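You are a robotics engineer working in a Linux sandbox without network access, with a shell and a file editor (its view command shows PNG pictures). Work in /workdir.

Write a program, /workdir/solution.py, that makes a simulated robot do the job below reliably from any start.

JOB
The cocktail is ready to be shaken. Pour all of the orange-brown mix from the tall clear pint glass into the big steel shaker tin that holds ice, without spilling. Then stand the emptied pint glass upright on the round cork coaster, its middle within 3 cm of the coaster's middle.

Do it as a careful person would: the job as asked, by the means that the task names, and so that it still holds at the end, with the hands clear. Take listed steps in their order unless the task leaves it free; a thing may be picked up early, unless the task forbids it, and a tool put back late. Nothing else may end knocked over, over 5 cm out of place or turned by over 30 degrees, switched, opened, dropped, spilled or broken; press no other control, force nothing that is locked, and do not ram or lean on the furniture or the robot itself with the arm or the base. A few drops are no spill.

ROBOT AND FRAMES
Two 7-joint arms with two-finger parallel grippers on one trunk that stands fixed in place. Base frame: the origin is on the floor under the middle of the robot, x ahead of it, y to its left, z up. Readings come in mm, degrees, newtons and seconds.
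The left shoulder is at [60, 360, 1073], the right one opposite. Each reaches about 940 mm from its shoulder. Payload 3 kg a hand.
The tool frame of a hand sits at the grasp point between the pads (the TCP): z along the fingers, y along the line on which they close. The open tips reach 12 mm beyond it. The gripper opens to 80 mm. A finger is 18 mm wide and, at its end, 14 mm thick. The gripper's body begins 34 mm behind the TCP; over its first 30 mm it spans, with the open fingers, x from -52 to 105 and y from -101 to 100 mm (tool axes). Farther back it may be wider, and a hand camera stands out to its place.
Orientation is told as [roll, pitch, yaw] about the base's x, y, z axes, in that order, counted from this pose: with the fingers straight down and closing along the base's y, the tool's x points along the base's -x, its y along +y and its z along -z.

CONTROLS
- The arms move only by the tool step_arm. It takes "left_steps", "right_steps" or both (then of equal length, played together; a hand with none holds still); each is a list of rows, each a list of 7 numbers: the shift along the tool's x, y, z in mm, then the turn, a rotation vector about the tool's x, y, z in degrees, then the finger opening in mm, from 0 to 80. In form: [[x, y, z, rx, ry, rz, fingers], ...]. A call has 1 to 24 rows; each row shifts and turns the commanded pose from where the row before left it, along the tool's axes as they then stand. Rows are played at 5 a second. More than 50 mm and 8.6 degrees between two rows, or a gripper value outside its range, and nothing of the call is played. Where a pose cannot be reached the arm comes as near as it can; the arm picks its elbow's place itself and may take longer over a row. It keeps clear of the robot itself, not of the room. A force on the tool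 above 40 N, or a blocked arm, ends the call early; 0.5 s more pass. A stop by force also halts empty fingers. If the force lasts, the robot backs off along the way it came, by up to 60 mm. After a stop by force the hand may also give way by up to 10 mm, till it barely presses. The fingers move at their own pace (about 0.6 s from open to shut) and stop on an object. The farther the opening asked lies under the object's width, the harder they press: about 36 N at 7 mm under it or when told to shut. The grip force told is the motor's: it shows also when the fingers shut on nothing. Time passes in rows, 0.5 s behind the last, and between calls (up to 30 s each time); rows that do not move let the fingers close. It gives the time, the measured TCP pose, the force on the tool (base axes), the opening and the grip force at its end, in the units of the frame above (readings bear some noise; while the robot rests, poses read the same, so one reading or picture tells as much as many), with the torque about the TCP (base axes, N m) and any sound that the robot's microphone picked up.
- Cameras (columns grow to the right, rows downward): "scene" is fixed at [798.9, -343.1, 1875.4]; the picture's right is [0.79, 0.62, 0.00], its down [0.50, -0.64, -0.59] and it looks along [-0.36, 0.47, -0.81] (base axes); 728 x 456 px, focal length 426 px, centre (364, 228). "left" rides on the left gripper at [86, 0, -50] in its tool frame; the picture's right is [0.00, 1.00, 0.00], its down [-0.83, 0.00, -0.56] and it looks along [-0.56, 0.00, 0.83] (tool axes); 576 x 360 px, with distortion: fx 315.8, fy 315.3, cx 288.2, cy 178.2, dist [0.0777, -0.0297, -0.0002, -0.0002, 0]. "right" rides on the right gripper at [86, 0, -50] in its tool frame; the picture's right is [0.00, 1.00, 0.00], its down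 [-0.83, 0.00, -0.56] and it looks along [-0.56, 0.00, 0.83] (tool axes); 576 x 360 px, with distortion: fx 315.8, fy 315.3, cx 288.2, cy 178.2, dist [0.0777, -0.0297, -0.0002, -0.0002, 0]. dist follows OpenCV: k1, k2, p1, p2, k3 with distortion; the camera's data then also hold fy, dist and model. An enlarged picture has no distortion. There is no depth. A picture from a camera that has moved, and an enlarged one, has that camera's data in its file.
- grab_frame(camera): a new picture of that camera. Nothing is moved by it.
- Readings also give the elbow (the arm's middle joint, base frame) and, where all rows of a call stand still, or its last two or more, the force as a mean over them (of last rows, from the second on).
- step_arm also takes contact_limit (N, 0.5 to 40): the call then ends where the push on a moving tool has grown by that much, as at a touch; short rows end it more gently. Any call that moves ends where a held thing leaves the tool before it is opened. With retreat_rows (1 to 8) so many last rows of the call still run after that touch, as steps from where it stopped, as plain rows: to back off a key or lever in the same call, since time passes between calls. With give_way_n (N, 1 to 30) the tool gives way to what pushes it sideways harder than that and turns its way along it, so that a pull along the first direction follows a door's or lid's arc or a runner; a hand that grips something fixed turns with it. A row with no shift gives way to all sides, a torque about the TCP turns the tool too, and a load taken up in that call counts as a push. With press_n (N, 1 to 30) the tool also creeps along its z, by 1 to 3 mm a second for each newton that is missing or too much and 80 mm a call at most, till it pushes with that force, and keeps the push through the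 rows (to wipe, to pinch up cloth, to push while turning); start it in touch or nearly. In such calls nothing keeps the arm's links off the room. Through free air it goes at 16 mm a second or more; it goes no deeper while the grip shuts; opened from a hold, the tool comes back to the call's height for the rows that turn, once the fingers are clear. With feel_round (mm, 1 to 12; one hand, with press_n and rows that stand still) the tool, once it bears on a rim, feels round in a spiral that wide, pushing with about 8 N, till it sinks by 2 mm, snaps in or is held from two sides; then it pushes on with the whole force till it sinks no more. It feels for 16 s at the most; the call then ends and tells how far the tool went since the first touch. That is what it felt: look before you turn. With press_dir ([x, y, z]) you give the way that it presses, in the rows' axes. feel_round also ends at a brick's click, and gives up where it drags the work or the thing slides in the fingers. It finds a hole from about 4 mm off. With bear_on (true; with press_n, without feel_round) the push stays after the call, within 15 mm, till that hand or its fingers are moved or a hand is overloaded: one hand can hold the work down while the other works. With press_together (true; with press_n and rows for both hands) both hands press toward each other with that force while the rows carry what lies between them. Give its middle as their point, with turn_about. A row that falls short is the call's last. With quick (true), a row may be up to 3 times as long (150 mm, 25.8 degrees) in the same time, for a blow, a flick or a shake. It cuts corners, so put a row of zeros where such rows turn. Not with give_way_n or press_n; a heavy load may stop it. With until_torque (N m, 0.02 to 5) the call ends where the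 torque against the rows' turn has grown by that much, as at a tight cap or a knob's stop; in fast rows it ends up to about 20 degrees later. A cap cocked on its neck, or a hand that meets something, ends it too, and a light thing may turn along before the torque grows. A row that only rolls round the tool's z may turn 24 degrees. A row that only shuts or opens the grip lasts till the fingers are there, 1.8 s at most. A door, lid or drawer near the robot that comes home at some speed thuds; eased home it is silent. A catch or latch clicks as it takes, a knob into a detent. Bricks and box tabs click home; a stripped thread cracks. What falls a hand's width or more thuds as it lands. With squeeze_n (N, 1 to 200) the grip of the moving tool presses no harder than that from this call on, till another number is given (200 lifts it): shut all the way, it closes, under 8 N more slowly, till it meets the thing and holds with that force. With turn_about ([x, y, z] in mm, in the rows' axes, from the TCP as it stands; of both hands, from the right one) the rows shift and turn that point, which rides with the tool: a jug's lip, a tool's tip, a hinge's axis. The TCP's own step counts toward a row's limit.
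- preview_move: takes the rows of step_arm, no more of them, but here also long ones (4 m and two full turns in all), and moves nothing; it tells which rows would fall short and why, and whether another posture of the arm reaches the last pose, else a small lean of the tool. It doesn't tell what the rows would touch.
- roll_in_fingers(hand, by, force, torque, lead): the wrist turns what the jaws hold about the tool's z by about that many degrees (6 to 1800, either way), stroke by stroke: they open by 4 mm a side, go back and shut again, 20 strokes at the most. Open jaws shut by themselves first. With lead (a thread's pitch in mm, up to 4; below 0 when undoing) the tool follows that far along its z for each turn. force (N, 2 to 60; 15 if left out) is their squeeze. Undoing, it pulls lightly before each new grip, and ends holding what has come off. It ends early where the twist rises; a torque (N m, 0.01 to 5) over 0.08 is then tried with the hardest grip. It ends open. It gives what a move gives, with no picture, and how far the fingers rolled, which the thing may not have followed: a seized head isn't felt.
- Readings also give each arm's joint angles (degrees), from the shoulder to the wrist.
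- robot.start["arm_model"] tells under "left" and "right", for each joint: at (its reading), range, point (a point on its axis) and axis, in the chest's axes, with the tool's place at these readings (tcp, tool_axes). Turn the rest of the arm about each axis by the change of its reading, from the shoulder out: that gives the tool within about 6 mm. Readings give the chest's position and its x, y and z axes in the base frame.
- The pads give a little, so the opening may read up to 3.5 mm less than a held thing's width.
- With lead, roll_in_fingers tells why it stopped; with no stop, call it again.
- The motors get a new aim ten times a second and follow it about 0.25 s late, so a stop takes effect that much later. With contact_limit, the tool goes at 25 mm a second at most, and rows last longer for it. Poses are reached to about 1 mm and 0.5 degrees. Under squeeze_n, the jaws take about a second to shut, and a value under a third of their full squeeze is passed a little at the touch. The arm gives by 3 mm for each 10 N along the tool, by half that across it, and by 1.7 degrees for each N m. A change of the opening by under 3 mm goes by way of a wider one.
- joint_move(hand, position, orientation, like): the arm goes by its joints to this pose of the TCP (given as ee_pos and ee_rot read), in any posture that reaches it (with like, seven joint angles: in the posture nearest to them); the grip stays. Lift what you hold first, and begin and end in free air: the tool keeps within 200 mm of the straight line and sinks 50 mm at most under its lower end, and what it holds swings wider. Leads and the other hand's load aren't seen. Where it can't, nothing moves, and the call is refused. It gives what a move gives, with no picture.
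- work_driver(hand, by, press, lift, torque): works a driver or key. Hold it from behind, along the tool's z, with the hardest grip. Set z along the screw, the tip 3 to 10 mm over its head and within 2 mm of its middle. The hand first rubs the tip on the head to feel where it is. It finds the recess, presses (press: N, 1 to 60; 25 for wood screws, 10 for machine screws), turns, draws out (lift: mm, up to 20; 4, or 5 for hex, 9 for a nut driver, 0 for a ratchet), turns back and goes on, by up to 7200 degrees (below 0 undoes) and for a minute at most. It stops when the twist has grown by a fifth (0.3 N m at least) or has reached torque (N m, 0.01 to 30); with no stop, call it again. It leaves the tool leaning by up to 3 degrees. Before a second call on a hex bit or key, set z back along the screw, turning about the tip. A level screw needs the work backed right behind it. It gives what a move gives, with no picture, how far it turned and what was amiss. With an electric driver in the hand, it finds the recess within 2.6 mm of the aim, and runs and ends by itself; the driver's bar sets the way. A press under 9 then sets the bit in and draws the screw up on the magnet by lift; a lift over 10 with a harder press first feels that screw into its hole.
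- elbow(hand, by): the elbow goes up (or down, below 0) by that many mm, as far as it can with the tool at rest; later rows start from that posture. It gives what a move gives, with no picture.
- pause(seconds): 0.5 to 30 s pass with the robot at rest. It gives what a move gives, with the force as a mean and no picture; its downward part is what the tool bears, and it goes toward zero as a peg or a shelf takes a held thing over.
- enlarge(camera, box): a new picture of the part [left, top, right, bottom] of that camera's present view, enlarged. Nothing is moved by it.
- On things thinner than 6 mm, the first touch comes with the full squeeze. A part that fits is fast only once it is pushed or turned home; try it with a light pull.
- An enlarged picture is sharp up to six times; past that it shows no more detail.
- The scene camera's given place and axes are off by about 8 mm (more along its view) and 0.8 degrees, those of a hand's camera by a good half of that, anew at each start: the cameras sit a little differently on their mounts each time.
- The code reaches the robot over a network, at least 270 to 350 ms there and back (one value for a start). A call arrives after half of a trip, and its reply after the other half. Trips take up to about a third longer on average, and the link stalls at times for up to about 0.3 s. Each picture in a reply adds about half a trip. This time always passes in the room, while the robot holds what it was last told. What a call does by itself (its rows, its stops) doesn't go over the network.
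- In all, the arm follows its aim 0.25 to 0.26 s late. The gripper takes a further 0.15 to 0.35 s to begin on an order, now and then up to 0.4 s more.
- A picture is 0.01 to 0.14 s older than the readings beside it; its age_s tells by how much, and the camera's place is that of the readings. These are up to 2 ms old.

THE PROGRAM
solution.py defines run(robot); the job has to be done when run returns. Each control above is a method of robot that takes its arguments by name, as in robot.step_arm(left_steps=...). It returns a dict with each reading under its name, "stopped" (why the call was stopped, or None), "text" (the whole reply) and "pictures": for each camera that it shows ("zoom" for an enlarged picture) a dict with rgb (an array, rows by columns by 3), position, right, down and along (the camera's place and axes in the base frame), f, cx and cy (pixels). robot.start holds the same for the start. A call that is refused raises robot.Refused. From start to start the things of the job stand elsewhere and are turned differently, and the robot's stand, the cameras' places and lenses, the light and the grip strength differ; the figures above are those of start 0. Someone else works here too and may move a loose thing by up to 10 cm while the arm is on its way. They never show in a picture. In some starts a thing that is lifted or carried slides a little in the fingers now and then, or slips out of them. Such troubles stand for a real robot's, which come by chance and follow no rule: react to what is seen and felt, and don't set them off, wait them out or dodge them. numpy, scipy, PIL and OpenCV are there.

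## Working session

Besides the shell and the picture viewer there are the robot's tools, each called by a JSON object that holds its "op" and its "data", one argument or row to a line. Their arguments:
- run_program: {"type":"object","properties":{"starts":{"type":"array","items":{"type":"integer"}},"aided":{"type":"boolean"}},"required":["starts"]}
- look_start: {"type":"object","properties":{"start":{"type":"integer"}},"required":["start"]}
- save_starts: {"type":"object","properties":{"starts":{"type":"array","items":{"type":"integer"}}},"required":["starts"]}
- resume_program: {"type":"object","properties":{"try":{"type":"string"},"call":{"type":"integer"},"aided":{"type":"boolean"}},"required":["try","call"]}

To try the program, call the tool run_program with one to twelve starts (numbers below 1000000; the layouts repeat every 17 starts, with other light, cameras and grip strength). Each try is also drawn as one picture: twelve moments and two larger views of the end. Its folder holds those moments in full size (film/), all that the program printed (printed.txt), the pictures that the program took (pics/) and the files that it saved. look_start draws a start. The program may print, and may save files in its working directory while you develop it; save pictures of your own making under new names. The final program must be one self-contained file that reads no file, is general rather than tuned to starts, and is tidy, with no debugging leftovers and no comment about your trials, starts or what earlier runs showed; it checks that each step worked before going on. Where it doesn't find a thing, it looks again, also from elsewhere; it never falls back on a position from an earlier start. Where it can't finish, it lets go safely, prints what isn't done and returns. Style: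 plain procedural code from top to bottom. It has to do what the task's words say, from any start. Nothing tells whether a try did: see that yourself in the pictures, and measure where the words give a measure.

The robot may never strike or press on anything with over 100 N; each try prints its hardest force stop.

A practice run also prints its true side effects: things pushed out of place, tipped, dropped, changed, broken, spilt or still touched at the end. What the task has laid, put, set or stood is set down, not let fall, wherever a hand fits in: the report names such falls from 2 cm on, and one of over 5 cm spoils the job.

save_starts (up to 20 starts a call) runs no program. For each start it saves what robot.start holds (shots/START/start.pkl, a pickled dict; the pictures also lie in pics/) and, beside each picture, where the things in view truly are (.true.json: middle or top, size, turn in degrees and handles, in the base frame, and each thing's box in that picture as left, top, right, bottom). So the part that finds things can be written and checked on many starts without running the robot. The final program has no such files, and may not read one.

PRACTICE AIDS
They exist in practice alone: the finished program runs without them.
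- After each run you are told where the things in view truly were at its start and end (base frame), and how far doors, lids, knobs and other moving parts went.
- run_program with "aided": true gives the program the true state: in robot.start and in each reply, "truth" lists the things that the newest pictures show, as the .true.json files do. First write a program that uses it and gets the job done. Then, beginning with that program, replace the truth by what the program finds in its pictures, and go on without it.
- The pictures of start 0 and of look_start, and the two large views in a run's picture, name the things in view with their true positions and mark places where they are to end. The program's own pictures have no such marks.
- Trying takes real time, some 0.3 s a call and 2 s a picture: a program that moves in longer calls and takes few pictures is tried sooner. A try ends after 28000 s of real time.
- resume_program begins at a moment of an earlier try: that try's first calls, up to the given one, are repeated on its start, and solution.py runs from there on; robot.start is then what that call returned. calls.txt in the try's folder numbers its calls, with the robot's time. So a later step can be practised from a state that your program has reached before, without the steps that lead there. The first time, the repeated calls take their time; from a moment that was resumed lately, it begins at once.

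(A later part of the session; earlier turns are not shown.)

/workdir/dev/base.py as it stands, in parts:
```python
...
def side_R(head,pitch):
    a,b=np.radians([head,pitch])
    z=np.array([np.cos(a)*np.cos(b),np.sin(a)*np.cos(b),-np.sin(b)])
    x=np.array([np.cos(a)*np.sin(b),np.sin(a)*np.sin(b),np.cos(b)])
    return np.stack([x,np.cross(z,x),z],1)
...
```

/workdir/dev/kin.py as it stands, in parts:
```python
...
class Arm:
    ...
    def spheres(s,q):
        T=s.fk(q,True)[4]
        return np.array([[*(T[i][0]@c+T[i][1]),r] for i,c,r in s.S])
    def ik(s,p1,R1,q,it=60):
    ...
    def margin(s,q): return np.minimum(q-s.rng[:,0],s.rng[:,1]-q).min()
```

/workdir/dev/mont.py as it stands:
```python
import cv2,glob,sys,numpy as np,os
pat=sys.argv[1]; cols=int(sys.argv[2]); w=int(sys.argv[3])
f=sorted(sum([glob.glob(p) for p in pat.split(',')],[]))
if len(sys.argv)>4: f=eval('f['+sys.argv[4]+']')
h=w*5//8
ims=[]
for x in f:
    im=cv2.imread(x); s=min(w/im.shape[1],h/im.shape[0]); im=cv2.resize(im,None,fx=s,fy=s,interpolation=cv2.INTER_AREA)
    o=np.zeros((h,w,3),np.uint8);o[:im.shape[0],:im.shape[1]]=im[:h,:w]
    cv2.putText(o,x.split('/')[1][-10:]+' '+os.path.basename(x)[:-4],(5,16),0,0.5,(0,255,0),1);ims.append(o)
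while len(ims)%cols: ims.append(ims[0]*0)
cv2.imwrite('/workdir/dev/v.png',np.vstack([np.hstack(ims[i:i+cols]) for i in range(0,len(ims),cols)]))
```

{"op": "resume_program", "data": {
  "try": "003_start0",
  "call": 20,
  "aided": true
}}

```text
start 0: the program ran to its end; ended at 60 s after 14 calls; force stops 0; side effects: mixing glass is still touched; picture: runs/004_start0/film.png
truly, at the start (base frame, mm): pint mixing glass middle [449.0, -24.0, 983.0], turned 57.0 degrees; steel shaker tin middle [675.0, 215.0, 999.0], turned 90.0 degrees; coaster middle [637.0, -85.0, 913.0], turned 76.0 degrees; bottle cap middle [430.0, 428.0, 1163.0], turned 68.0 degrees; bottle cap middle [530.0, 478.0, 1206.0], turned 60.0 degrees
truly, at the end (base frame, mm): pint mixing glass middle [530.0, -104.0, 1256.0], turned 47.0 degrees; steel shaker tin middle [675.0, 215.0, 999.0], turned 90.0 degrees; coaster middle [637.0, -85.0, 913.0], turned 76.0 degrees; bottle cap middle [530.0, 478.0, 1206.0], turned 60.0 degrees; small rocks glass middle [434.0, -156.0, 949.0], turned 102.0 degrees; syrup shot glass middle [481.0, -211.0, 943.0], turned 62.0 degrees; bottle cap middle [430.0, 428.0, 1163.0], turned 68.0 degrees; bottle cap middle [415.0, 538.0, 1136.0], turned 75.0 degrees; ice cube middle [657.0, 192.0, 1040.0], turned -133.0 degrees; small rocks glass middle [438.0, -345.0, 949.0], turned 120.0 degrees; ice cube middle [647.0, 215.0, 1034.0], turned -155.0 degrees; ice cube middle [667.0, 220.0, 1049.0], turned 171.0 degrees; red bitter shot glass middle [505.0, 161.0, 943.0], turned 82.0 degrees; bottle cap middle [540.0, 600.0, 1116.0], turned 70.0 degrees; ice cube middle [701.0, 219.0, 1019.0], turned 53.0 degrees; lime shot glass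 middle [466.0, 214.0, 943.0], turned 60.0 degrees
truly, parts that move: glass cabinet drawer slides from 0 (shut) to 475 (open) mm: 0 at the start, 0 to 0 on the way, 0 at the end
60 34.4 [70.5, 29.6, -36.4, 94.4, -104.0, 32.2, -109.0] None
135 37.5 [80.1, 36.4, -44.0, 86.1, -110.7, 42.3, -174.3] None
3 56.0 [55.4, 27.5, -26.8, 95.9, -132.5, 17.6, -33.2] None
```

```bash
cd /workdir; d=$(ls -d runs/* | tail -1); python3 dev/mont.py "$d/pics/*zoom.png,$d/pics/*right.png" 3 600 -6:
```

```text
(no output)
```

View /workdir/dev/v.png

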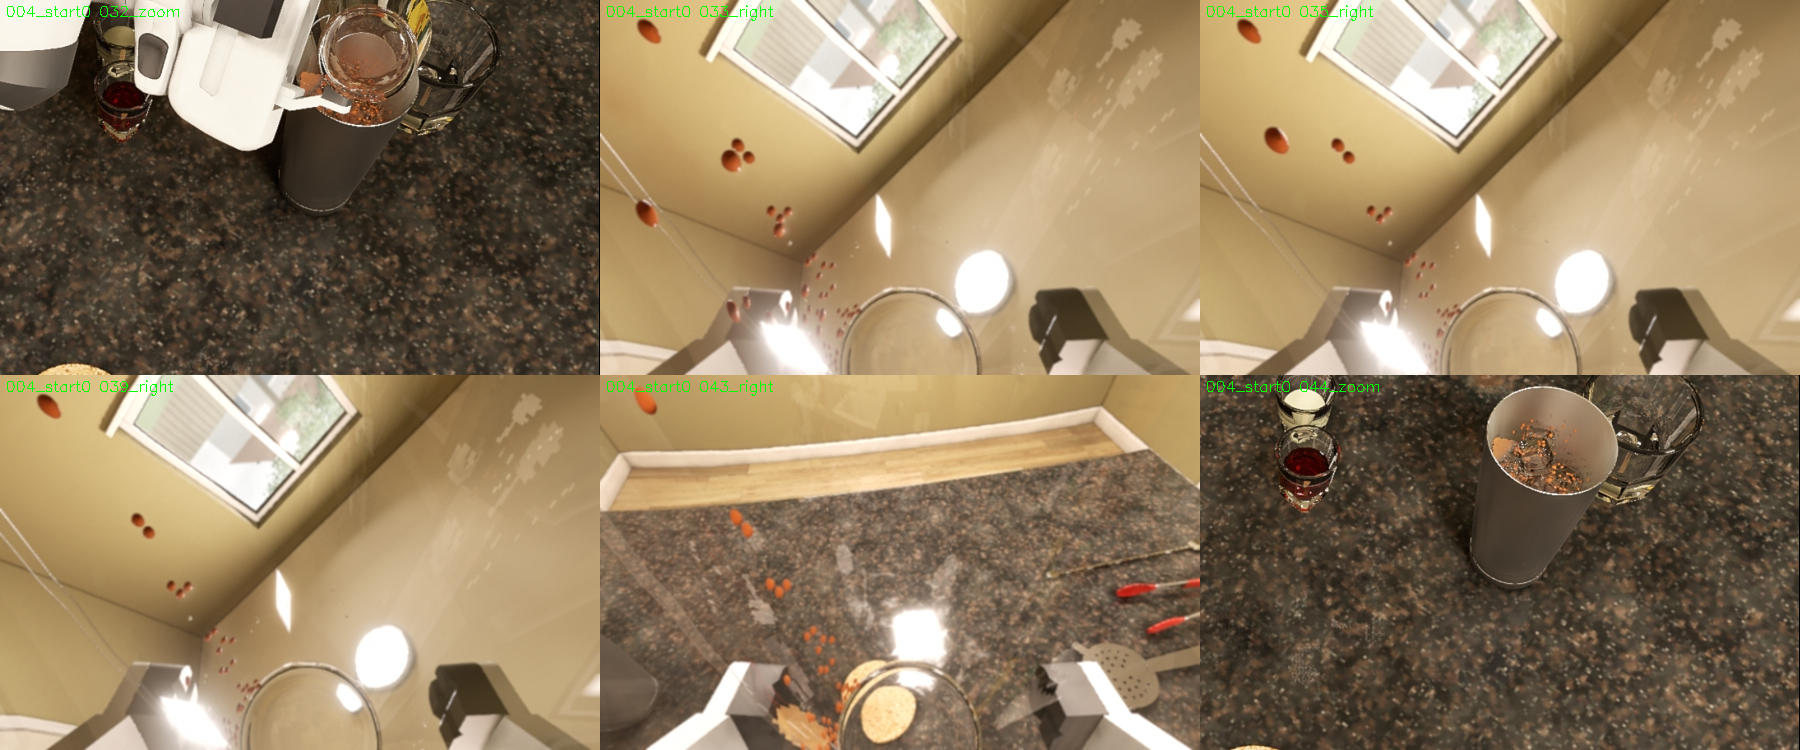

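```bash
cd /workdir; cat > dev/k2.py <<'E'
exec(open('/workdir/dev/kin.py').read())
import json
np.set_printoptions(linewidth=200,suppress=True,precision=0)
st=pickle.load(open('shots/0/start.pkl','rb'))
A=Arm(st,'right')
CL=np.array([(434,-156,37,79),(481,-211,27,66),(438,-345,37,79),(466,214,27,66),(505,161,27,66),(412,298,22,122),(430,428,42,263),(530,478,37,306),(690,335,48,100),(675,215,48,178),(450,-620,90,70)],float)
def clear(S,cl):
    dr=np.maximum(0,np.hypot(S[:,None,0]-cl[:,0],S[:,None,1]-cl[:,1])-cl[:,2]);dz=np.maximum(0,S[:,None,2]-910-cl[:,3])
    return (np.hypot(dr,dz)-S[:,None,3]).min()
def sweep(g,cl,h):
    rad=np.degrees(np.arctan2(g[1]+360,g[0]-60));s=''
    res={}
    for q0,ds in (([rad+15,20,-20,125,-100,60,-30],range(310,345,10)),([rad+15,20,-20,125,-100,60,-30],range(300,170,-10)),([rad-5,20,-10,125,110,60,30],range(50,10,-10)),([rad-5,20,-10,125,110,60,30],range(60,180,10))):
        q=q0
        for d in ds:
            hd=rad+d;R=side_R(hd,15);f=np.array([np.cos(np.radians(hd)),np.sin(np.radians(hd)),0])
            q1,ok=A.ik(np.array([*g,910+h])-10*f,R,q)
            if not ok: res[d]='  .';continue
            q=q1;S=A.spheres(q);S2=S.copy();S2[:,:3]-=45*f
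            c=min(clear(S,cl),clear(S2,cl),(S[:10,2]-S[:10,3]).min()-910)
            res[d]='%3d'%max(-9,min(c,99)) if A.margin(q)>4 else '  l'
    return '%4d|'%rad+''.join(res[d] for d in sorted(res))
print(' '*24+''.join('%3d'%(d//10) for d in range(20,345,10)))
for s in range(17):
    th={t['name']:np.array(t['centre']) for t in json.load(open(f'shots/{s}/pics/000_scene.true.json'))['things']}
    cl=CL.copy();cl[:,:2]+=th['steel shaker tin'][:2]-[675,215]
    print('%2d G %4d %4d     '%(s,*th['pint mixing glass'][:2]),sweep(th['pint mixing glass'][:2],cl,66))
    print('   C %4d %4d     '%tuple(th['coaster'][:2]),sweep(th['coaster'][:2],cl,72))
E
time python3 dev/k2.py
```

```text
                          2  3  4  5  6  7  8  9 10 11 12 13 14 15 16 17 18 19 20 21 22 23 24 25 26 27 28 29 30 31 32 33 34
 0 G  449  -24        40| -9 -9 -9 -9 -9 -9 -9 -9 -9 -9  0 18 36 45 26  3 -9 -9 -8 -9 -9 -9 -9  6 20 36 51 63 46 28 10 -6 -9
   C  637  -85        25| -9 -9 -9 13 27 41 59 69 69 69 69  .  .  .  .  .  .  .  .  .  .  . -9 -9 12  7 11 31 30 15  1  2 -9
 1 G  470  -26        39| -9 -9 -9 -9 -9 -9 -9 -9 -9 -2 15 32 50 51 35  1 -9 -9 -9 -9 -9 -9 -9 -4  7 20 37 50 34 16  0 -9 -9
   C  588 -147        21| -9 -9 -9 -5  0  0  4 18 34 50 67 69 69  .  .  .  .  .  .  . 10 10 11 31 16  9 -1 -9 -9 -9 -9 -9 -9
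 2 G  441   -7        42| -9 -9 -9 -9 -9 -9 -8  4 16 31 48 63 48 34  8 -9 -9 -9 -9 -8 -9 -9 -9 -9 -4  1 18 28 35 19  7 -3 -9
   C  562 -214        16| -9 -9 -9 -3  8 29 48 65 69 69 69 69 69 69 69 69 69 69 69 69 59 68 57 40 23  9  1 -3 -2 -9 -9 -9 -9
 3 G  660  104        37| 11 26 59 63 63 63 63 63  .  .  .  .  .  .  .  .  .  .  .  .  .  .  .  .  . -9 -9 -9 -9 -9  3 10 22
   C  607 -216        14| -9 -9 -9 -3  5 23 36 48 64 69 69 69 69 30  .  .  .  .  . 53 59 42 26 12  3  1 -2 -1 -9 -9 -9 -9 -9
 4 G  399   75        52| -9 -9 -9 -9 -9 -9 -3 13 28 36 21  8  2 -7  .  .  .  .  . -9 -9 -9 -9  1  7 19 35 52 63 49 35 25  6
   C  639  -24        30|  2 20 45 61 69 69 69 69 69 69  .  .  .  .  .  .  .  .  .  .  .  .  . -9 -9 14 10 22 18  7 16 12 -7
 5 G  701   15        30| -3  5 28 51 63 63 63 63  .  .  .  .  .  .  .  .  .  .  .  .  .  .  .  .  . -9 -9 -9 -9 -9  9 19 36
   C  733 -125        19| -9 -2 22 38 57 69 69 69 69  .  .  .  .  .  .  .  .  .  .  .  .  .  .  . -9 15 25 30  9  0 10  6 -9
 6 G  447   50        46| -6 -9 -9 -9 -9 -8  0 22 40 23  7 -4 -6 -7  .  .  .  .  . -9 -9 -9 -9 -9 -5  5 20 32 46 63 63 55 39
   C  612 -123        23| -9 -9 -9  0  2 15 23 36 52 69 69 69  .  .  .  .  .  .  .  .  . -9 -9  7 15 11 25 14 -2 -8 -2 -9 -9
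 7 G  407  -36        43| -9 -9 -9 -9 -9 -9 -9 -9 -9 -9 -9 -9  0 18 24 15  2 -3 -9 -9 -9 -1 23 43 61 63 63 63 63 51 34 16 -1
   C  645 -204        14| -9 -8 -1 22 32 46 62 69 69 69 69 69  .  .  .  .  .  .  .  .  . 40 60 51 54 39 24  7  1  0 -9 -9 -9
 8 G  522  -34        35| -9 -9 -9 -9 -9 -9 -6  4 19 37 53 63 63 39  .  .  .  .  . -9 -9 -9 -9 -9 -9  1 10 25 16  2 -7 -9 -9
   C  599 -193        17| -9 -9 -9 -9  1 11 27 43 60 69 69 69 69 47  .  .  .  .  . 44 38 55 41 34 20 12 -7 -9 -9 -9 -9 -9 -9
 9 G  437   42        46| -8 -9 -9 -9 -9 -9 -7 11 28 26 10  0 -4 -6  .  .  .  .  . -9 -9 -9 -9 -3  2 15 31 44 59 63 62 49 37
   C  595   26        35| -9 -9  7 21 43 63 69 69 69 69  .  .  .  .  .  .  .  .  .  .  .  .  . -9 -4 -9 -9 -9 -9  0  8 21 22
10 G  607   92        39| -8  9 31 63 63 63 63 55 38  .  .  .  .  .  .  .  .  .  .  .  .  .  .  . -9 -9 -9 -9 -9 -9 -8 -5 -5
   C  572  -54        30| -9 -9 -9 -9 -5  8 18 35 45 58 69 69  .  .  .  .  .  .  .  .  . -9  7  0 -6 -9 -6 24 18  4 -9 -9 -6
11 G  459   52        45| 35 11 -9 -9 -9  6 17  1 -6 -6 -6 -6 -9  .  .  .  .  .  .  . -9 -9 -9 -9 -5  3 18 35 53 63 63 63 63
   C  700 -144        18| -9 -9 -9 13 25 41 59 69 69 69  .  .  .  .  .  .  .  .  .  .  .  .  . -9 -9 13 10 15 39 16 11  6  0
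12 G  632   38        34| -6  5 26 56 63 63 63 63 63  .  .  .  .  .  .  .  .  .  .  .  .  .  .  . -9 -9 -9 -9 -9 -9  0  8 26
   C  602 -216        14| -9 -9 -9 -9  0 17 36 54 65 69 69 69 69 68  .  .  .  .  . 69 60 67 50 35 18  5 -6 -9 -2 -9 -9 -9 -9
13 G  433   33        46| -9 -9 -9 -9 -9 -9 -9 -9 -9 -9 -9 -3 10 19 12  .  .  . -9 -9 -9  4 39 55 63 63 63 63 63 63 58 40 22
   C  606   47        36| -9 -9 -9 -9  0 22 39 51 65 69  .  .  .  .  .  .  .  .  .  .  .  .  . -5 -9 -9 -9  2  9 26 21  6 -2
14 G  365   46        53| 14 -9 -9 -9 -1 18 11 -2 -6 -6 -6 -6 -9 -9 -9 -9 -9 -9 -9 -9 -9 -9 -9 -6 -2 10 26 43 61 63 63 63 63
   C  556 -186        19| -9 -9 -9 -1  0  6 13 26 42 59 69 69 69 69 69 69 69 67 20 -9 -9  6 -6  8 22 13 21  8 -8 -9 -7 -9 -9
15 G  524  -33        35| -9 -9 -9 -9 -9 -9 -9 -9 -9 -8  8 26 44  .  .  .  .  .  .  . -9 -9 -9 -9  5 17 32 50 33 15 -2 -9 -9
   C  716 -143        18| -9 -5 13 26 41 57 68 69 69 49  .  .  .  .  .  .  .  .  .  .  .  .  . -6  3 35 29 28  3  3 13 -3 -9
16 G  528   37        40| -9 -9  4 22 39 63 63 63 63 63 54 41  .  .  .  .  .  .  .  .  . -9 -9 -9 -9 -9 -9 -9 -6 -5  1 10 18
   C  609 -254        10| -9 -9  7 24 43 66 69 69 69 69 69 69 69 69  .  .  .  .  . 69 69 69 69 66 52 40 15 11  9  0 -9 -9 -9
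real	0m17.085s
user	0m16.520s
sys	0m0.268s
```

```bash
cd /workdir; cat > dev/k3.py <<'E'
exec(open('/workdir/dev/kin.py').read())
np.set_printoptions(linewidth=200,suppress=True,precision=0)
st=pickle.load(open('shots/0/start.pkl','rb'))
A=Arm(st,'right')
def dirv(a): return np.array([np.cos(np.radians(a)),np.sin(np.radians(a)),0])
def path(T,head,beta):
    R=side_R(head,15);f=dirv(head);l=dirv(head+beta);u=np.cross([0,0,1],l)
    lip=R.T@(f*10+l*43.5+[0,0,81])
    for phi in range(0,136,9):
        Rp=Rot.from_rotvec(u*np.radians(phi)).as_matrix()@R
        d=np.interp(phi,[0,30,62],[125,70,20]);H=np.interp(phi,[0,45,75,100],[60,48,24,16])
        yield np.array([T[0],T[1],1088+H])-l*d-Rp@lip,Rp
DS=[20,30,40,50,60,70,290,300,310,320,330,340]
print(' '*16,''.join('%8d'%d for d in DS))
for T in [(625,165),(675,215),(725,215),(725,265),(790,330),(600,265)]:
  rad=np.degrees(np.arctan2(T[1]+360,T[0]-60))
  for beta in (90,70,-90,-70):
    s=''
    for d in DS:
        q=[rad+15,25,-25,100,-110,40,-30] if d>180 else [rad-5,25,0,100,120,50,30]
        m=999;mx=0
        for i,(p,R) in enumerate(path(T,rad+d,beta)):
            q1,ok=A.ik(p,R,q)
            if not ok: break
            if i: mx=max(mx,abs(q1-q).max())
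            q=q1;m=min(m,A.margin(q))
        s+='  %3d/%2d'%(m,mx) if ok else '    x%3d'%(i*9)
    print(T,'%4d'%beta,s)
for hub in [(380,-150,1150),(420,-200,1150),(350,-200,1200),(450,-250,1150)]:
    rad=np.degrees(np.arctan2(hub[1]+360,hub[0]-60));q=[rad-5,25,0,100,120,50,30];print(hub)
    for d in range(50,331,10):
        q,ok=A.ik(np.array(hub)-10*dirv(rad+d),side_R(rad+d,15),q)
        if d%40==10 or not ok: print('  ',d,ok,q)
E
time python3 dev/k3.py
```

```text
                       20      30      40      50      60      70     290     300     310     320     330     340
(625, 165)   90     4/13   19/13   32/12    x  0    x  0    x  0    8/10   14/10   20/11   26/12   25/13    0/13
(625, 165)   70    12/13    0/18    0/26   11/19    x  0    x  0    x108    x126    x135    x135    1/17    4/21
(625, 165)  -90     0/35    x 90    x 72    x 72    x 63    x 63    x  0    x  0    x  0   23/13   15/14    5/14
(625, 165)  -70     x 54    x 54    x 54    x 63    x 63    x 63    x  0    x  0    2/22    0/29    0/21    8/16
(675, 215)   90     3/15    x  0    x  0    x  0    x  0    x  0    x135    6/10   13/11   21/12   32/13    8/11
(675, 215)   70    16/ 7    7/23    x  0    x  0    x  0    x  0    x 72    x 99    x117    x126    x135    x135
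(675, 215)  -90     x108    x 72    x 63    x 63    x 63    x 63    x  0    x  0    x  0    x  0    x  0    7/18
(675, 215)  -70     x 54    x 54    x 54    x 54    x 54    x 54    x  0    x  0    x  0    x  0    0/14   17/ 9
(725, 215)   90     x  0    x  0    x  0    x  0    x  0    x  0    x117    x135    8/11   17/12   27/13   15/14
(725, 215)   70    25/ 6    8/10    x  0    x  0    x  0    x  0    x 63    x 81    x 99    x117    x126    x135
(725, 215)  -90     x 90    x 72    x 63    x 63    x 54    x 54    x  0    x  0    x  0    x  0    x  0    x  0
(725, 215)  -70     x 45    x 45    x 45    x 54    x 54    x 54    x  0    x  0    x  0    x  0   12/ 5   24/ 8
(725, 265)   90     x  0    x  0    x  0    x  0    x  0    x  0    x 72    x117    0/11   10/12   21/13   29/15
(725, 265)   70    21/ 6    x  0    x  0    x  0    x  0    x  0    x 54    x 63    x 81    x 99    x117    x126
(725, 265)  -90     x 72    x 63    x 54    x 54    x 54    x 54    x  0    x  0    x  0    x  0    x  0    x  0
(725, 265)  -70     x 45    x 45    x 45    x 45    x 45    x 45    x  0    x  0    x  0    x  0    x  0   24/ 7
(790, 330)   90     x  0    x  0    x  0    x  0    x  0    x  0    x 18    x 36    x 45    x 54    x 45    x  0
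(790, 330)   70     x  0    x  0    x  0    x  0    x  0    x  0    x 18    x 36    x 45    x 54    x 54    x 63
(790, 330)  -90     x  0    x 36    x 36    x 36    x 36    x 18    x  0    x  0    x  0    x  0    x  0    x  0
(790, 330)  -70     x 27    x 36    x 36    x 36    x 36    x 18    x  0    x  0    x  0    x  0    x  0    x  0
(600, 265)   90     3/14   20/14    x  0    x  0    x  0    x  0    0/10    8/10   15/11   23/12   31/13    5/12
(600, 265)   70     0/ 8    3/21    0/22    x  0    x  0    x  0    x 81    x 99    x117    x135    x135    0/30
(600, 265)  -90     0/26    x 81    x 72    x 63    x 63    x 63    x  0    x  0    x  0    x  0   16/16    6/17
(600, 265)  -70     x 54    x 54    x 54    x 54    x 54    x 54    x  0    x  0    x  0    0/40    0/25    6/ 8
(380, -150, 1150)
   50 True [ 17. -44.  -9. 163.  79.  65.  64.]
   90 True [ 26. -15. -22. 137.  56. 102.  51.]
   130 True [ 32.   8. -20. 110.  38. 131.  32.]
   170 True [ 37.  19.  -9.  92.   9. 144.   6.]
   210 True [ 43.  14.   4.  99. -25. 139. -23.]
   250 True [ 48.  -2.  12. 123. -48. 118. -42.]
   290 True [ 53. -28.  11. 151. -68.  87. -57.]
   330 True [ 55. -56.  -9. 171. -99.  48. -71.]
(420, -200, 1150)
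   50 True [  8. -41.  -9. 161.  80.  64.  63.]
   90 True [ 16. -13. -21. 136.  57. 102.  51.]
   130 True [ 21.   9. -19. 107.  39. 131.  33.]
   170 True [ 26.  21.  -8.  89.   9. 145.   6.]
   210 True [ 31.  17.   6.  96. -26. 139. -23.]
   250 True [ 36.  -1.  15. 121. -49. 118. -42.]
   290 True [ 40. -26.  13. 149. -68.  86. -57.]
   330 True [  42.  -53.   -6.  169. -100.   45.  -68.]
(350, -200, 1200)
   50 True [ 11. -60. -13. 166.  69.  68.  78.]
   90 True [ 28. -29. -30. 141.  51. 102.  60.]
   130 True [ 42.  -4. -36. 116.  37. 133.  37.]
   170 True [ 49.   9. -27. 100.   8. 148.   4.]
   210 True [ 57.   4. -14. 106. -24. 142. -25.]
   250 True [ 66. -12.  -6. 127. -48. 126. -44.]
   290 True [ 74. -39.  -4. 152. -69. 104. -61.]
   330 True [ 78. -80. -18. 174. -93.  77. -89.]
(450, -250, 1150)
   50 True [  1. -39.  -8. 160.  81.  64.  62.]
   90 True [  7. -11. -20. 134.  58. 102.  51.]
   130 True [ 11.  11. -17. 105.  40. 131.  33.]
   170 True [ 16.  23.  -6.  86.  10. 146.   7.]
   210 True [ 21.  19.   9.  93. -27. 141. -23.]
   250 True [ 24.   1.  17. 119. -50. 118. -43.]
   290 True [ 29. -25.  16. 148. -68.  84. -57.]
   330 True [  30.  -49.   -4.  167. -101.   42.  -66.]
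real	0m18.697s
user	0m18.679s
sys	0m0.132s
```

```bash
cd /workdir; cat > dev/p_head.py <<'E'
"""Pour the mix from the pint glass into the shaker tin, then stand the glass on the coaster.

Lengths are in mm, angles in degrees, places in the robot's base frame.
"""
import cv2
import numpy as np
from scipy import ndimage
from scipy.optimize import least_squares, minimize
from scipy.spatial.transform import Rotation

# The things of the job.
GLASS_HEIGHT, GLASS_RIM, GLASS_FOOT = 147.0, 43.5, 29.5
TIN_HEIGHT, TIN_RIM, TIN_FOOT = 178.0, 48.5, 31.0
COASTER_HEIGHT, COASTER_RADIUS = 6.0, 50.0

# The rim is wider than the gripper opens, so the glass is held low, from the side, camera on top.
GRIP_HEIGHT = 66.0      # of the TCP over the glass's foot
GRIP_AHEAD = 10.0       # of the glass's axis before the TCP
GRIP_PITCH = 15.0       # of the fingers under the level
OPEN, SHUT = 80.0, 0.0

UP = np.array([0.0, 0.0, 1.0])
FINGERS_DOWN = np.diag([-1.0, 1.0, -1.0])


# ---------------------------------------------------------------- geometry

def unit(v):
    return np.asarray(v, float) / np.linalg.norm(v)


def level(heading):
    """The level unit vector of a heading."""
    return np.array([np.cos(np.radians(heading)), np.sin(np.radians(heading)), 0.0])


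def turn(axis, angle):
    """The rotation by an angle about a unit axis."""
    return cv2.Rodrigues(np.asarray(axis, float) * np.radians(angle))[0]


def rotvec(rot):
    return Rotation.from_matrix(rot).as_rotvec()


def facing(heading, pitch=GRIP_PITCH):
    """Tool axes with the fingers along a heading, pitched down, and the camera on top."""
    c, s = np.cos(np.radians(pitch)), np.sin(np.radians(pitch))
    z, x = level(heading) * c - UP * s, level(heading) * s + UP * c
    return np.stack([x, np.cross(z, x), z], 1)


def grip_pose(foot, heading, back=0.0, up=0.0):
    """The tool's pose on a glass whose foot is at the given place, or drawn back and up from there."""
    return foot - level(heading) * (GRIP_AHEAD + back) + UP * (GRIP_HEIGHT + up), facing(heading)


def tool_pose(reply, hand="right"):
    rot = Rotation.from_euler("xyz", reply[hand + "_ee_rot"], degrees=True).as_matrix()
    return np.array(reply[hand + "_ee_pos"], float), rot @ FINGERS_DOWN


def glass_radius(height):
    return GLASS_FOOT + (GLASS_RIM - GLASS_FOOT) * height / GLASS_HEIGHT


E
cat > dev/p_arm.py <<'E'
# ---------------------------------------------------------------- the right arm's model

def arm_model(start):
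    """The right arm's joints, and balls (link, middle, radius) that cover its forearm and hand."""
    model = start["arm_model"]["right"]
    chest = np.array(start["chest position"])
    points = np.array(model["point"]) + chest
    axes = np.array([unit(a) for a in model["axis"]])
    tcp = np.array(model["tcp"]) + chest
    tool = Rotation.from_matrix(np.array(model["tool_axes"]).T).as_matrix()
    wrist, along, across, fingers = points[5], axes[4], axes[5], tool[:, 2]
    knuckle = points[6] - fingers * ((points[6] - wrist) @ fingers)
    balls = [(3, points[3], 65), (4, wrist - along * 290, 62), (4, wrist - along * 220, 60),
             (4, wrist - along * 170 + across * 45, 50), (4, wrist - along * 100 + across * 85, 32),
             (4, wrist + across * 55, 55), (4, wrist + across * 80, 52), (5, wrist, 55),
             (5, knuckle - fingers * 10, 52), (5, knuckle + fingers * 25, 50)]
    hand = [((0, 0, -135), 48), ((-45, -45, -130), 28), ((-41, 0, -55), 18), ((-41, 0, -72), 18),
            ((88, 0, -65), 21), ((0, 88, -112), 16)]
    hand += [((0, y, z), 19) for y in range(-84, 85, 21) for z in (-51, -70, -88)]
    hand += [((0, side * y, z), r) for side in (-1, 1) for y, z, r in ((46, 2, 11), (53, -20, 14))]
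    balls += [(6, tcp + tool @ np.array(middle, float), r) for middle, r in hand]
    return {"at": np.array(model["at"]), "range": np.array(model["range"]), "points": points, "axes": axes,
            "tcp": tcp, "tool": tool, "link": np.array([b[0] for b in balls]),
            "middle": np.array([b[1] for b in balls]), "radius": np.array([b[2] for b in balls], float)}


def link_moves(arm, joints):
    """Each link's rotation and shift from where it is in the model."""
    rot, shift, rots, shifts = np.eye(3), np.zeros(3), [], []
    for point, axis, angle in zip(arm["points"], arm["axes"], joints - arm["at"]):
        step = turn(axis, angle)
        rot, shift = rot @ step, rot @ (point - step @ point) + shift
        rots.append(rot)
        shifts.append(shift)
    return np.array(rots), np.array(shifts)


def solve_arm(arm, pose, joints):
    """The joint angles near the given ones that reach a pose, or None."""
    joints = np.array(joints, float)
    low, high = arm["range"][:, 0] + 3, arm["range"][:, 1] - 3
    for _ in range(40):
        rots, shifts = link_moves(arm, joints)
        tcp, tool = rots[6] @ arm["tcp"] + shifts[6], rots[6] @ arm["tool"]
        error = np.r_[(pose[0] - tcp) / 300, rotvec(pose[1] @ tool.T)]
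        if np.linalg.norm(error) < 2e-3:
            return joints
        axes = np.einsum("ijk,ik->ij", rots, arm["axes"])
        points = np.einsum("ijk,ik->ij", rots, arm["points"]) + shifts
        jacobian = np.r_[np.cross(axes, tcp - points).T / 300, axes.T]
        for _ in range(3):
            step = np.degrees(jacobian.T @ np.linalg.solve(jacobian @ jacobian.T + 1e-3 * np.eye(6), error))
            at_end = ((joints <= low) & (step < 0)) | ((joints >= high) & (step > 0))
            if not at_end.any():
                break
            jacobian[:, at_end] = 0
        joints = np.clip(joints + step * min(1.0, 25 / (np.abs(step).max() + 1e-9)), low, high)
    return None


def arm_balls(arm, joints):
    rots, shifts = link_moves(arm, np.asarray(joints, float))
    middles = np.einsum("ijk,ik->ij", rots[arm["link"]], arm["middle"]) + shifts[arm["link"]]
    return np.c_[middles, arm["radius"]]


def joint_margin(arm, joints):
    return np.minimum(joints - arm["range"][:, 0], arm["range"][:, 1] - joints).min()


def bearing(arm, place):
    """The heading from the shoulder to a place."""
    return np.degrees(np.arctan2(*(place - arm["points"][0])[1::-1]))


def posture(arm, pose, heading):
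    """Joint angles for a pose with the elbow high and the wrist above the tool, or None.

    The wrist cannot point the fingers straight away from the shoulder in this posture, so headings
    are counted from the bearing leftward, once round: from about 20 to about 340 degrees.
    """
    toward = bearing(arm, pose[0])
    swing = (heading - toward) % 360
    wrist = [np.interp(swing, [20, 90, 180, 270, 340], row)
             for row in ([140, 70, 0, -70, -140], [40, 95, 140, 95, 40], [25, 45, 0, -45, -25])]
    return solve_arm(arm, pose, [toward + np.interp(swing, [20, 340], [-5, 15]), 15, -15, 120, *wrist])


E
cat > dev/p_move.py <<'E'
# ---------------------------------------------------------------- moving

def rows_along(pose, path, grip, step=45.0):
    """The rows that take the tool from a pose through a list of poses."""
    (place, rot), rows = pose, []
    for next_place, next_rot in path:
        spin = np.degrees(rotvec(rot.T @ next_rot))
        count = max(1, int(np.ceil(max(np.linalg.norm(next_place - place) / step, np.linalg.norm(spin) / 8.5))))
        for _ in range(count):
            rows.append([float(v) for v in (*(rot.T @ (next_place - place) / count), *(spin / count), grip)])
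            rot = rot @ Rotation.from_rotvec(spin / count, degrees=True).as_matrix()
        place = next_place
    return rows


def follow(robot, job, path, grip, step=45.0, hand="right", **options):
    """Move along a list of poses; tell whether the tool got to the last one."""
    rows = rows_along(tool_pose(job["now"], hand), path, grip, step)
    for part in np.array_split(rows, -(-len(rows) // 24)):
        job["now"] = robot.step_arm(**{hand + "_steps": part.tolist()}, **options)
        if job["now"]["stopped"]:
            return False
    return is_at(job, path[-1], hand)


def is_at(job, pose, hand="right"):
    place, rot = tool_pose(job["now"], hand)
    return np.linalg.norm(place - pose[0]) < 6 and np.degrees(np.linalg.norm(rotvec(rot.T @ pose[1]))) < 2.5


def swing_to(robot, job, pose, joints):
    """Take the empty right hand to a pose by its joints; tell whether it got there."""
    angles = Rotation.from_matrix(pose[1] @ FINGERS_DOWN).as_euler("xyz", degrees=True)
    try:
        job["now"] = robot.joint_move(hand="right", position=pose[0].tolist(), orientation=angles.tolist(),
                                      like=np.asarray(joints).tolist())
    except robot.Refused:
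        return False
    return is_at(job, pose)


def set_fingers(robot, job, grip):
    job["now"] = robot.step_arm(right_steps=[[0, 0, 0, 0, 0, 0, grip]] * 3)


E
cat > dev/e4.py <<'E'
import pickle
CL=np.array([(434,-156,37,79),(481,-211,27,66),(438,-345,37,79),(466,214,27,66),(505,161,27,66),(412,298,22,122),(430,428,42,263),(530,478,37,306),(690,335,48,100),(675,215,48,178),(450,-620,90,70)],float)
def clear(S,cl):
    dr=np.maximum(0,np.hypot(S[:,None,0]-cl[:,0],S[:,None,1]-cl[:,1])-cl[:,2]);dz=np.maximum(0,S[:,None,2]-910-cl[:,3])
    return min((np.hypot(dr,dz)-S[:,None,3]).min(),(S[:10,2]-S[:10,3]).min()-910)
TR={};LOG=[]
def note(r):
    for t in r.get('truth') or []:
        if t['name'] in('pint mixing glass','coaster','steel shaker tin'):
            if t['name'] in TR and np.linalg.norm(np.array(t['centre'])-TR[t['name']])>12 and not (t['name'][0]=='p' and t['centre'][2]>986): print('MOVED',t,TR[t['name']])
            TR[t['name']]=np.array(t['centre'],float)
def snap(robot,job,cam,tag):
    z=robot.grab_frame(camera=cam);note(z);r=job['now']
    LOG.append(dict(tag=tag,cam=cam,pic=z['pictures'][cam],now={k:v for k,v in r.items() if k not in('pictures',)},truth=dict(TR),all=z.get('truth')))
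    print(tag,r['time_s'],r['right_ee_pos'],'gap',r['right_finger_gap'],'F',r['right_force'],'q',r['right_joint angles'],r['stopped'],[(t['centre'],t['tilt']) for t in z.get('truth') or [] if t['name'][0]=='p'])
def best_heading(arm,foot,cl,swings):
    out=[]
    for s in swings:
        h=bearing(arm,foot)+s;q=posture(arm,grip_pose(foot,h),h)
        if q is None: continue
        q2=solve_arm(arm,grip_pose(foot,h,50),q)
        if q2 is None: continue
        out.append((min(clear(arm_balls(arm,q),cl),clear(arm_balls(arm,q2),cl),45)+min(joint_margin(arm,q),25)*.3-(15 if s<180 else 0),s,h))
    print('best',max(out));return max(out)[1:]
def carry(robot,job,arm,foot0,h0,foot1,h1):
    s0=(h0-bearing(arm,foot0))%360;s1=(h1-bearing(arm,foot1))%360
    pts=[(foot0,s0),(foot1,s1)]
    if (s0<180)!=(s1<180):
        hub=np.array([420,-200,foot0[2]]);pts=[(foot0,s0),(hub,np.clip(s0,70,290)),(hub,np.clip(s1,70,290)),(foot1,s1)]
    path=[]
    for (a,sa),(b,sb) in zip(pts,pts[1:]):
        n=int(max(np.linalg.norm(b-a)/25,abs(sb-sa)/6))+2
        for t in np.linspace(0,1,n)[1:]:
            p=a+(b-a)*t;path.append(grip_pose(p,bearing(arm,p)+sa+(sb-sa)*t))
    print('carry',follow(robot,job,path,SHUT))
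def run(robot):
    try: run1(robot)
    finally: pickle.dump(dict(start={k:v for k,v in robot.start.items()},log=LOG),open('log.pkl','wb'))
def run1(robot):
    job={'now':robot.start};note(robot.start);arm=arm_model(robot.start)
    print(follow(robot,job,[(np.array([480,420,1460.]),turn(UP,-45)@FINGERS_DOWN)],OPEN,hand='left'))
    snap(robot,job,'left','watch')
    for i,(x,y,h,p) in enumerate([(400,-260,-15,56),(620,-260,-45,56),(620,60,-10,56),(400,60,15,56),(360,-100,0,28)]):
        R=facing(h,p);pose=(np.array([x,y,1420.])-R@[86,0,-50],R)
        if i==0: ok=swing_to(robot,job,pose,posture(arm,pose,h))
        else: ok=follow(robot,job,[pose],OPEN)
        snap(robot,job,'right','survey%d %s'%(i,ok))
    T=TR['steel shaker tin'].copy();cl=CL.copy();cl[:,:2]+=T[:2]-[675,215]
    for attempt in range(3):
        G=np.r_[TR['pint mixing glass'][:2],910]
        s,h=best_heading(arm,G,cl,range(25,340,5))
        pose=grip_pose(G,h,70,260);print(swing_to(robot,job,pose,posture(arm,pose,h)));snap(robot,job,'right','high')
        moved=lambda:np.linalg.norm(TR['pint mixing glass'][:2]-G[:2])>3
        if moved(): continue
        follow(robot,job,[grip_pose(G,h,65,105)],OPEN);snap(robot,job,'right','hover')
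        if not moved():
            follow(robot,job,[grip_pose(G,h,50,60),grip_pose(G,h,50,0)],OPEN,20);snap(robot,job,'right','low')
        if not moved():
            follow(robot,job,[grip_pose(G,h,22,0)],OPEN,10);snap(robot,job,'right','near')
        if not moved(): break
        follow(robot,job,[grip_pose(G,h,50,0),grip_pose(G,h,50,260)],OPEN,30)
    follow(robot,job,[grip_pose(G,h)],OPEN,6);snap(robot,job,'right','in')
    set_fingers(robot,job,SHUT)
    follow(robot,job,[grip_pose(G,h,0,20)],SHUT,8);snap(robot,job,'right','lifted')
    follow(robot,job,[grip_pose(G,h,0,205)],SHUT,25);snap(robot,job,'right','up')
    def pp(phi):
        R=facing(hp);l=level(hp+90);lip=R.T@(level(hp)*10+l*43.5+[0,0,81])
        Rp=turn(np.cross(UP,l),phi)@R
        d=np.interp(phi,[0,30,62],[100,65,20]);H=np.interp(phi,[0,45,75,100],[70,50,24,16])
        return np.array([T[0],T[1],1088+H])-l*d-level(hp)*4-Rp@lip,Rp
    foot=G+UP*205
    for attempt in range(3):
        T=TR['steel shaker tin'].copy();hp=bearing(arm,T)+328
        ready=pp(0)[0]+level(hp)*10;ready[2]=1115
        carry(robot,job,arm,foot,h,ready,hp);foot,h=ready,hp
        snap(robot,job,'left','tin')
        if np.linalg.norm(T-TR['steel shaker tin'])<3: break
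    follow(robot,job,[pp(0)],SHUT,25);snap(robot,job,'right','ready')
    print(follow(robot,job,[pp(a) for a in range(4,61,4)],SHUT));snap(robot,job,'left','tilt60')
    print(follow(robot,job,[pp(a) for a in [64,70,78,86,94,102,110,118,126,132,135]],SHUT))
    job['now']=robot.pause(seconds=2);snap(robot,job,'right','poured')
    follow(robot,job,[pp(a) for a in range(132,-1,-6)],SHUT);snap(robot,job,'right','upright')
    follow(robot,job,[grip_pose(foot,h)],SHUT,25)
    for attempt in range(3):
        C=np.r_[TR['coaster'][:2],916];s,hc=best_heading(arm,C,cl,range(25,340,5))
        moved=lambda:np.linalg.norm(TR['coaster'][:2]-C[:2])>3
        carry(robot,job,arm,foot,h,C+UP*200,hc);foot,h=C+UP*200,hc;snap(robot,job,'right','over');snap(robot,job,'left','over')
        if moved(): continue
        follow(robot,job,[grip_pose(C,h,0,25)],SHUT,25);snap(robot,job,'right','overlow')
        if not moved(): break
        follow(robot,job,[grip_pose(foot,h)],SHUT,25)
    follow(robot,job,[grip_pose(C,h,0,-8)],SHUT,4,contact_limit=3);snap(robot,job,'right','set')
    set_fingers(robot,job,OPEN)
    p,R=tool_pose(job['now'])
    follow(robot,job,[(p-level(h)*50,R)],OPEN,10);snap(robot,job,'right','back')
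    follow(robot,job,[grip_pose(C,h,65,105)],OPEN,25);snap(robot,job,'right','check')
    follow(robot,job,[grip_pose(C,h,65,260)],OPEN);snap(robot,job,'left','end')
E
cat dev/p_head.py dev/p_arm.py dev/p_move.py dev/e4.py > solution.py; python3 - <<'E'
exec(open('/workdir/solution.py').read())
np.set_printoptions(linewidth=200,suppress=True,precision=0)
st=pickle.load(open('shots/0/start.pkl','rb'));arm=arm_model(st);q=None
for i,(x,y,h,p) in enumerate([(400,-260,-15,56),(620,-260,-45,56),(620,60,-10,56),(400,60,15,56),(360,-100,0,28)]):
    R=facing(h,p);pose=(np.array([x,y,1420.])-R@[86,0,-50],R)
    q=posture(arm,pose,h) if q is None else solve_arm(arm,pose,q)
    print(q,posture(arm,pose,h))
for G in ([449,-24,910],[607,92,910],[365,46,910],[700,15,910]):
    G=np.array(G,float);s,h=best_heading(arm,G,CL,range(25,340,5))
    print(posture(arm,grip_pose(G,h,70,260),h),posture(arm,grip_pose(G,h),h))
E
```

```text
[  45.  -55.   -4.  134.  -32.   82. -124.] [  45.  -55.   -4.  134.  -32.   82. -124.]
[  35.  -10.   -9.   99.  -34.   80. -107.] [  35.  -10.  -10.   99.  -34.   80. -107.]
[  46.   11.    1.   75.  -29.   76. -120.] [  56.   11.  -11.   75.  -27.   75. -121.]
[  52.  -23.    7.  114.  -22.   65. -130.] [  78.  -23.  -13.  113.  -33.   69. -123.]
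[  40.  -50.   10.  144.  -48.   50. -110.] [  61.  -48.   -2.  142.  -62.   62. -102.]
best (52.5, 295, np.float64(335.8177687934866))
[ 76. -14.  -2. 127. -73.  92. -66.] [ 66.   9.  -4. 137. -84.  75. -35.]
best (37.5, 85, np.float64(124.56670649645446))
[ 23.  40. -14.  56.  81. 111.  78.] [ 32.  48. -14.  77.  79.  97.  52.]
best (52.5, 315, np.float64(368.0872146100977))
[ 85. -32.  -3. 144. -83.  71. -71.] [  77.    1.   -7.  148. -107.   63.  -31.]
best (37.5, 90, np.float64(120.36487698906394))
None [ 20.  59. -12.  57.  79. 102.  59.]
```

```bash
cd /workdir; sed -i 's/        if q2 is None: continue/        if q2 is None or solve_arm(arm,grip_pose(foot,h,-20,260),q) is None: continue/' dev/e4.py; cat dev/p_head.py dev/p_arm.py dev/p_move.py dev/e4.py > solution.py
```

```text
(no output)
```

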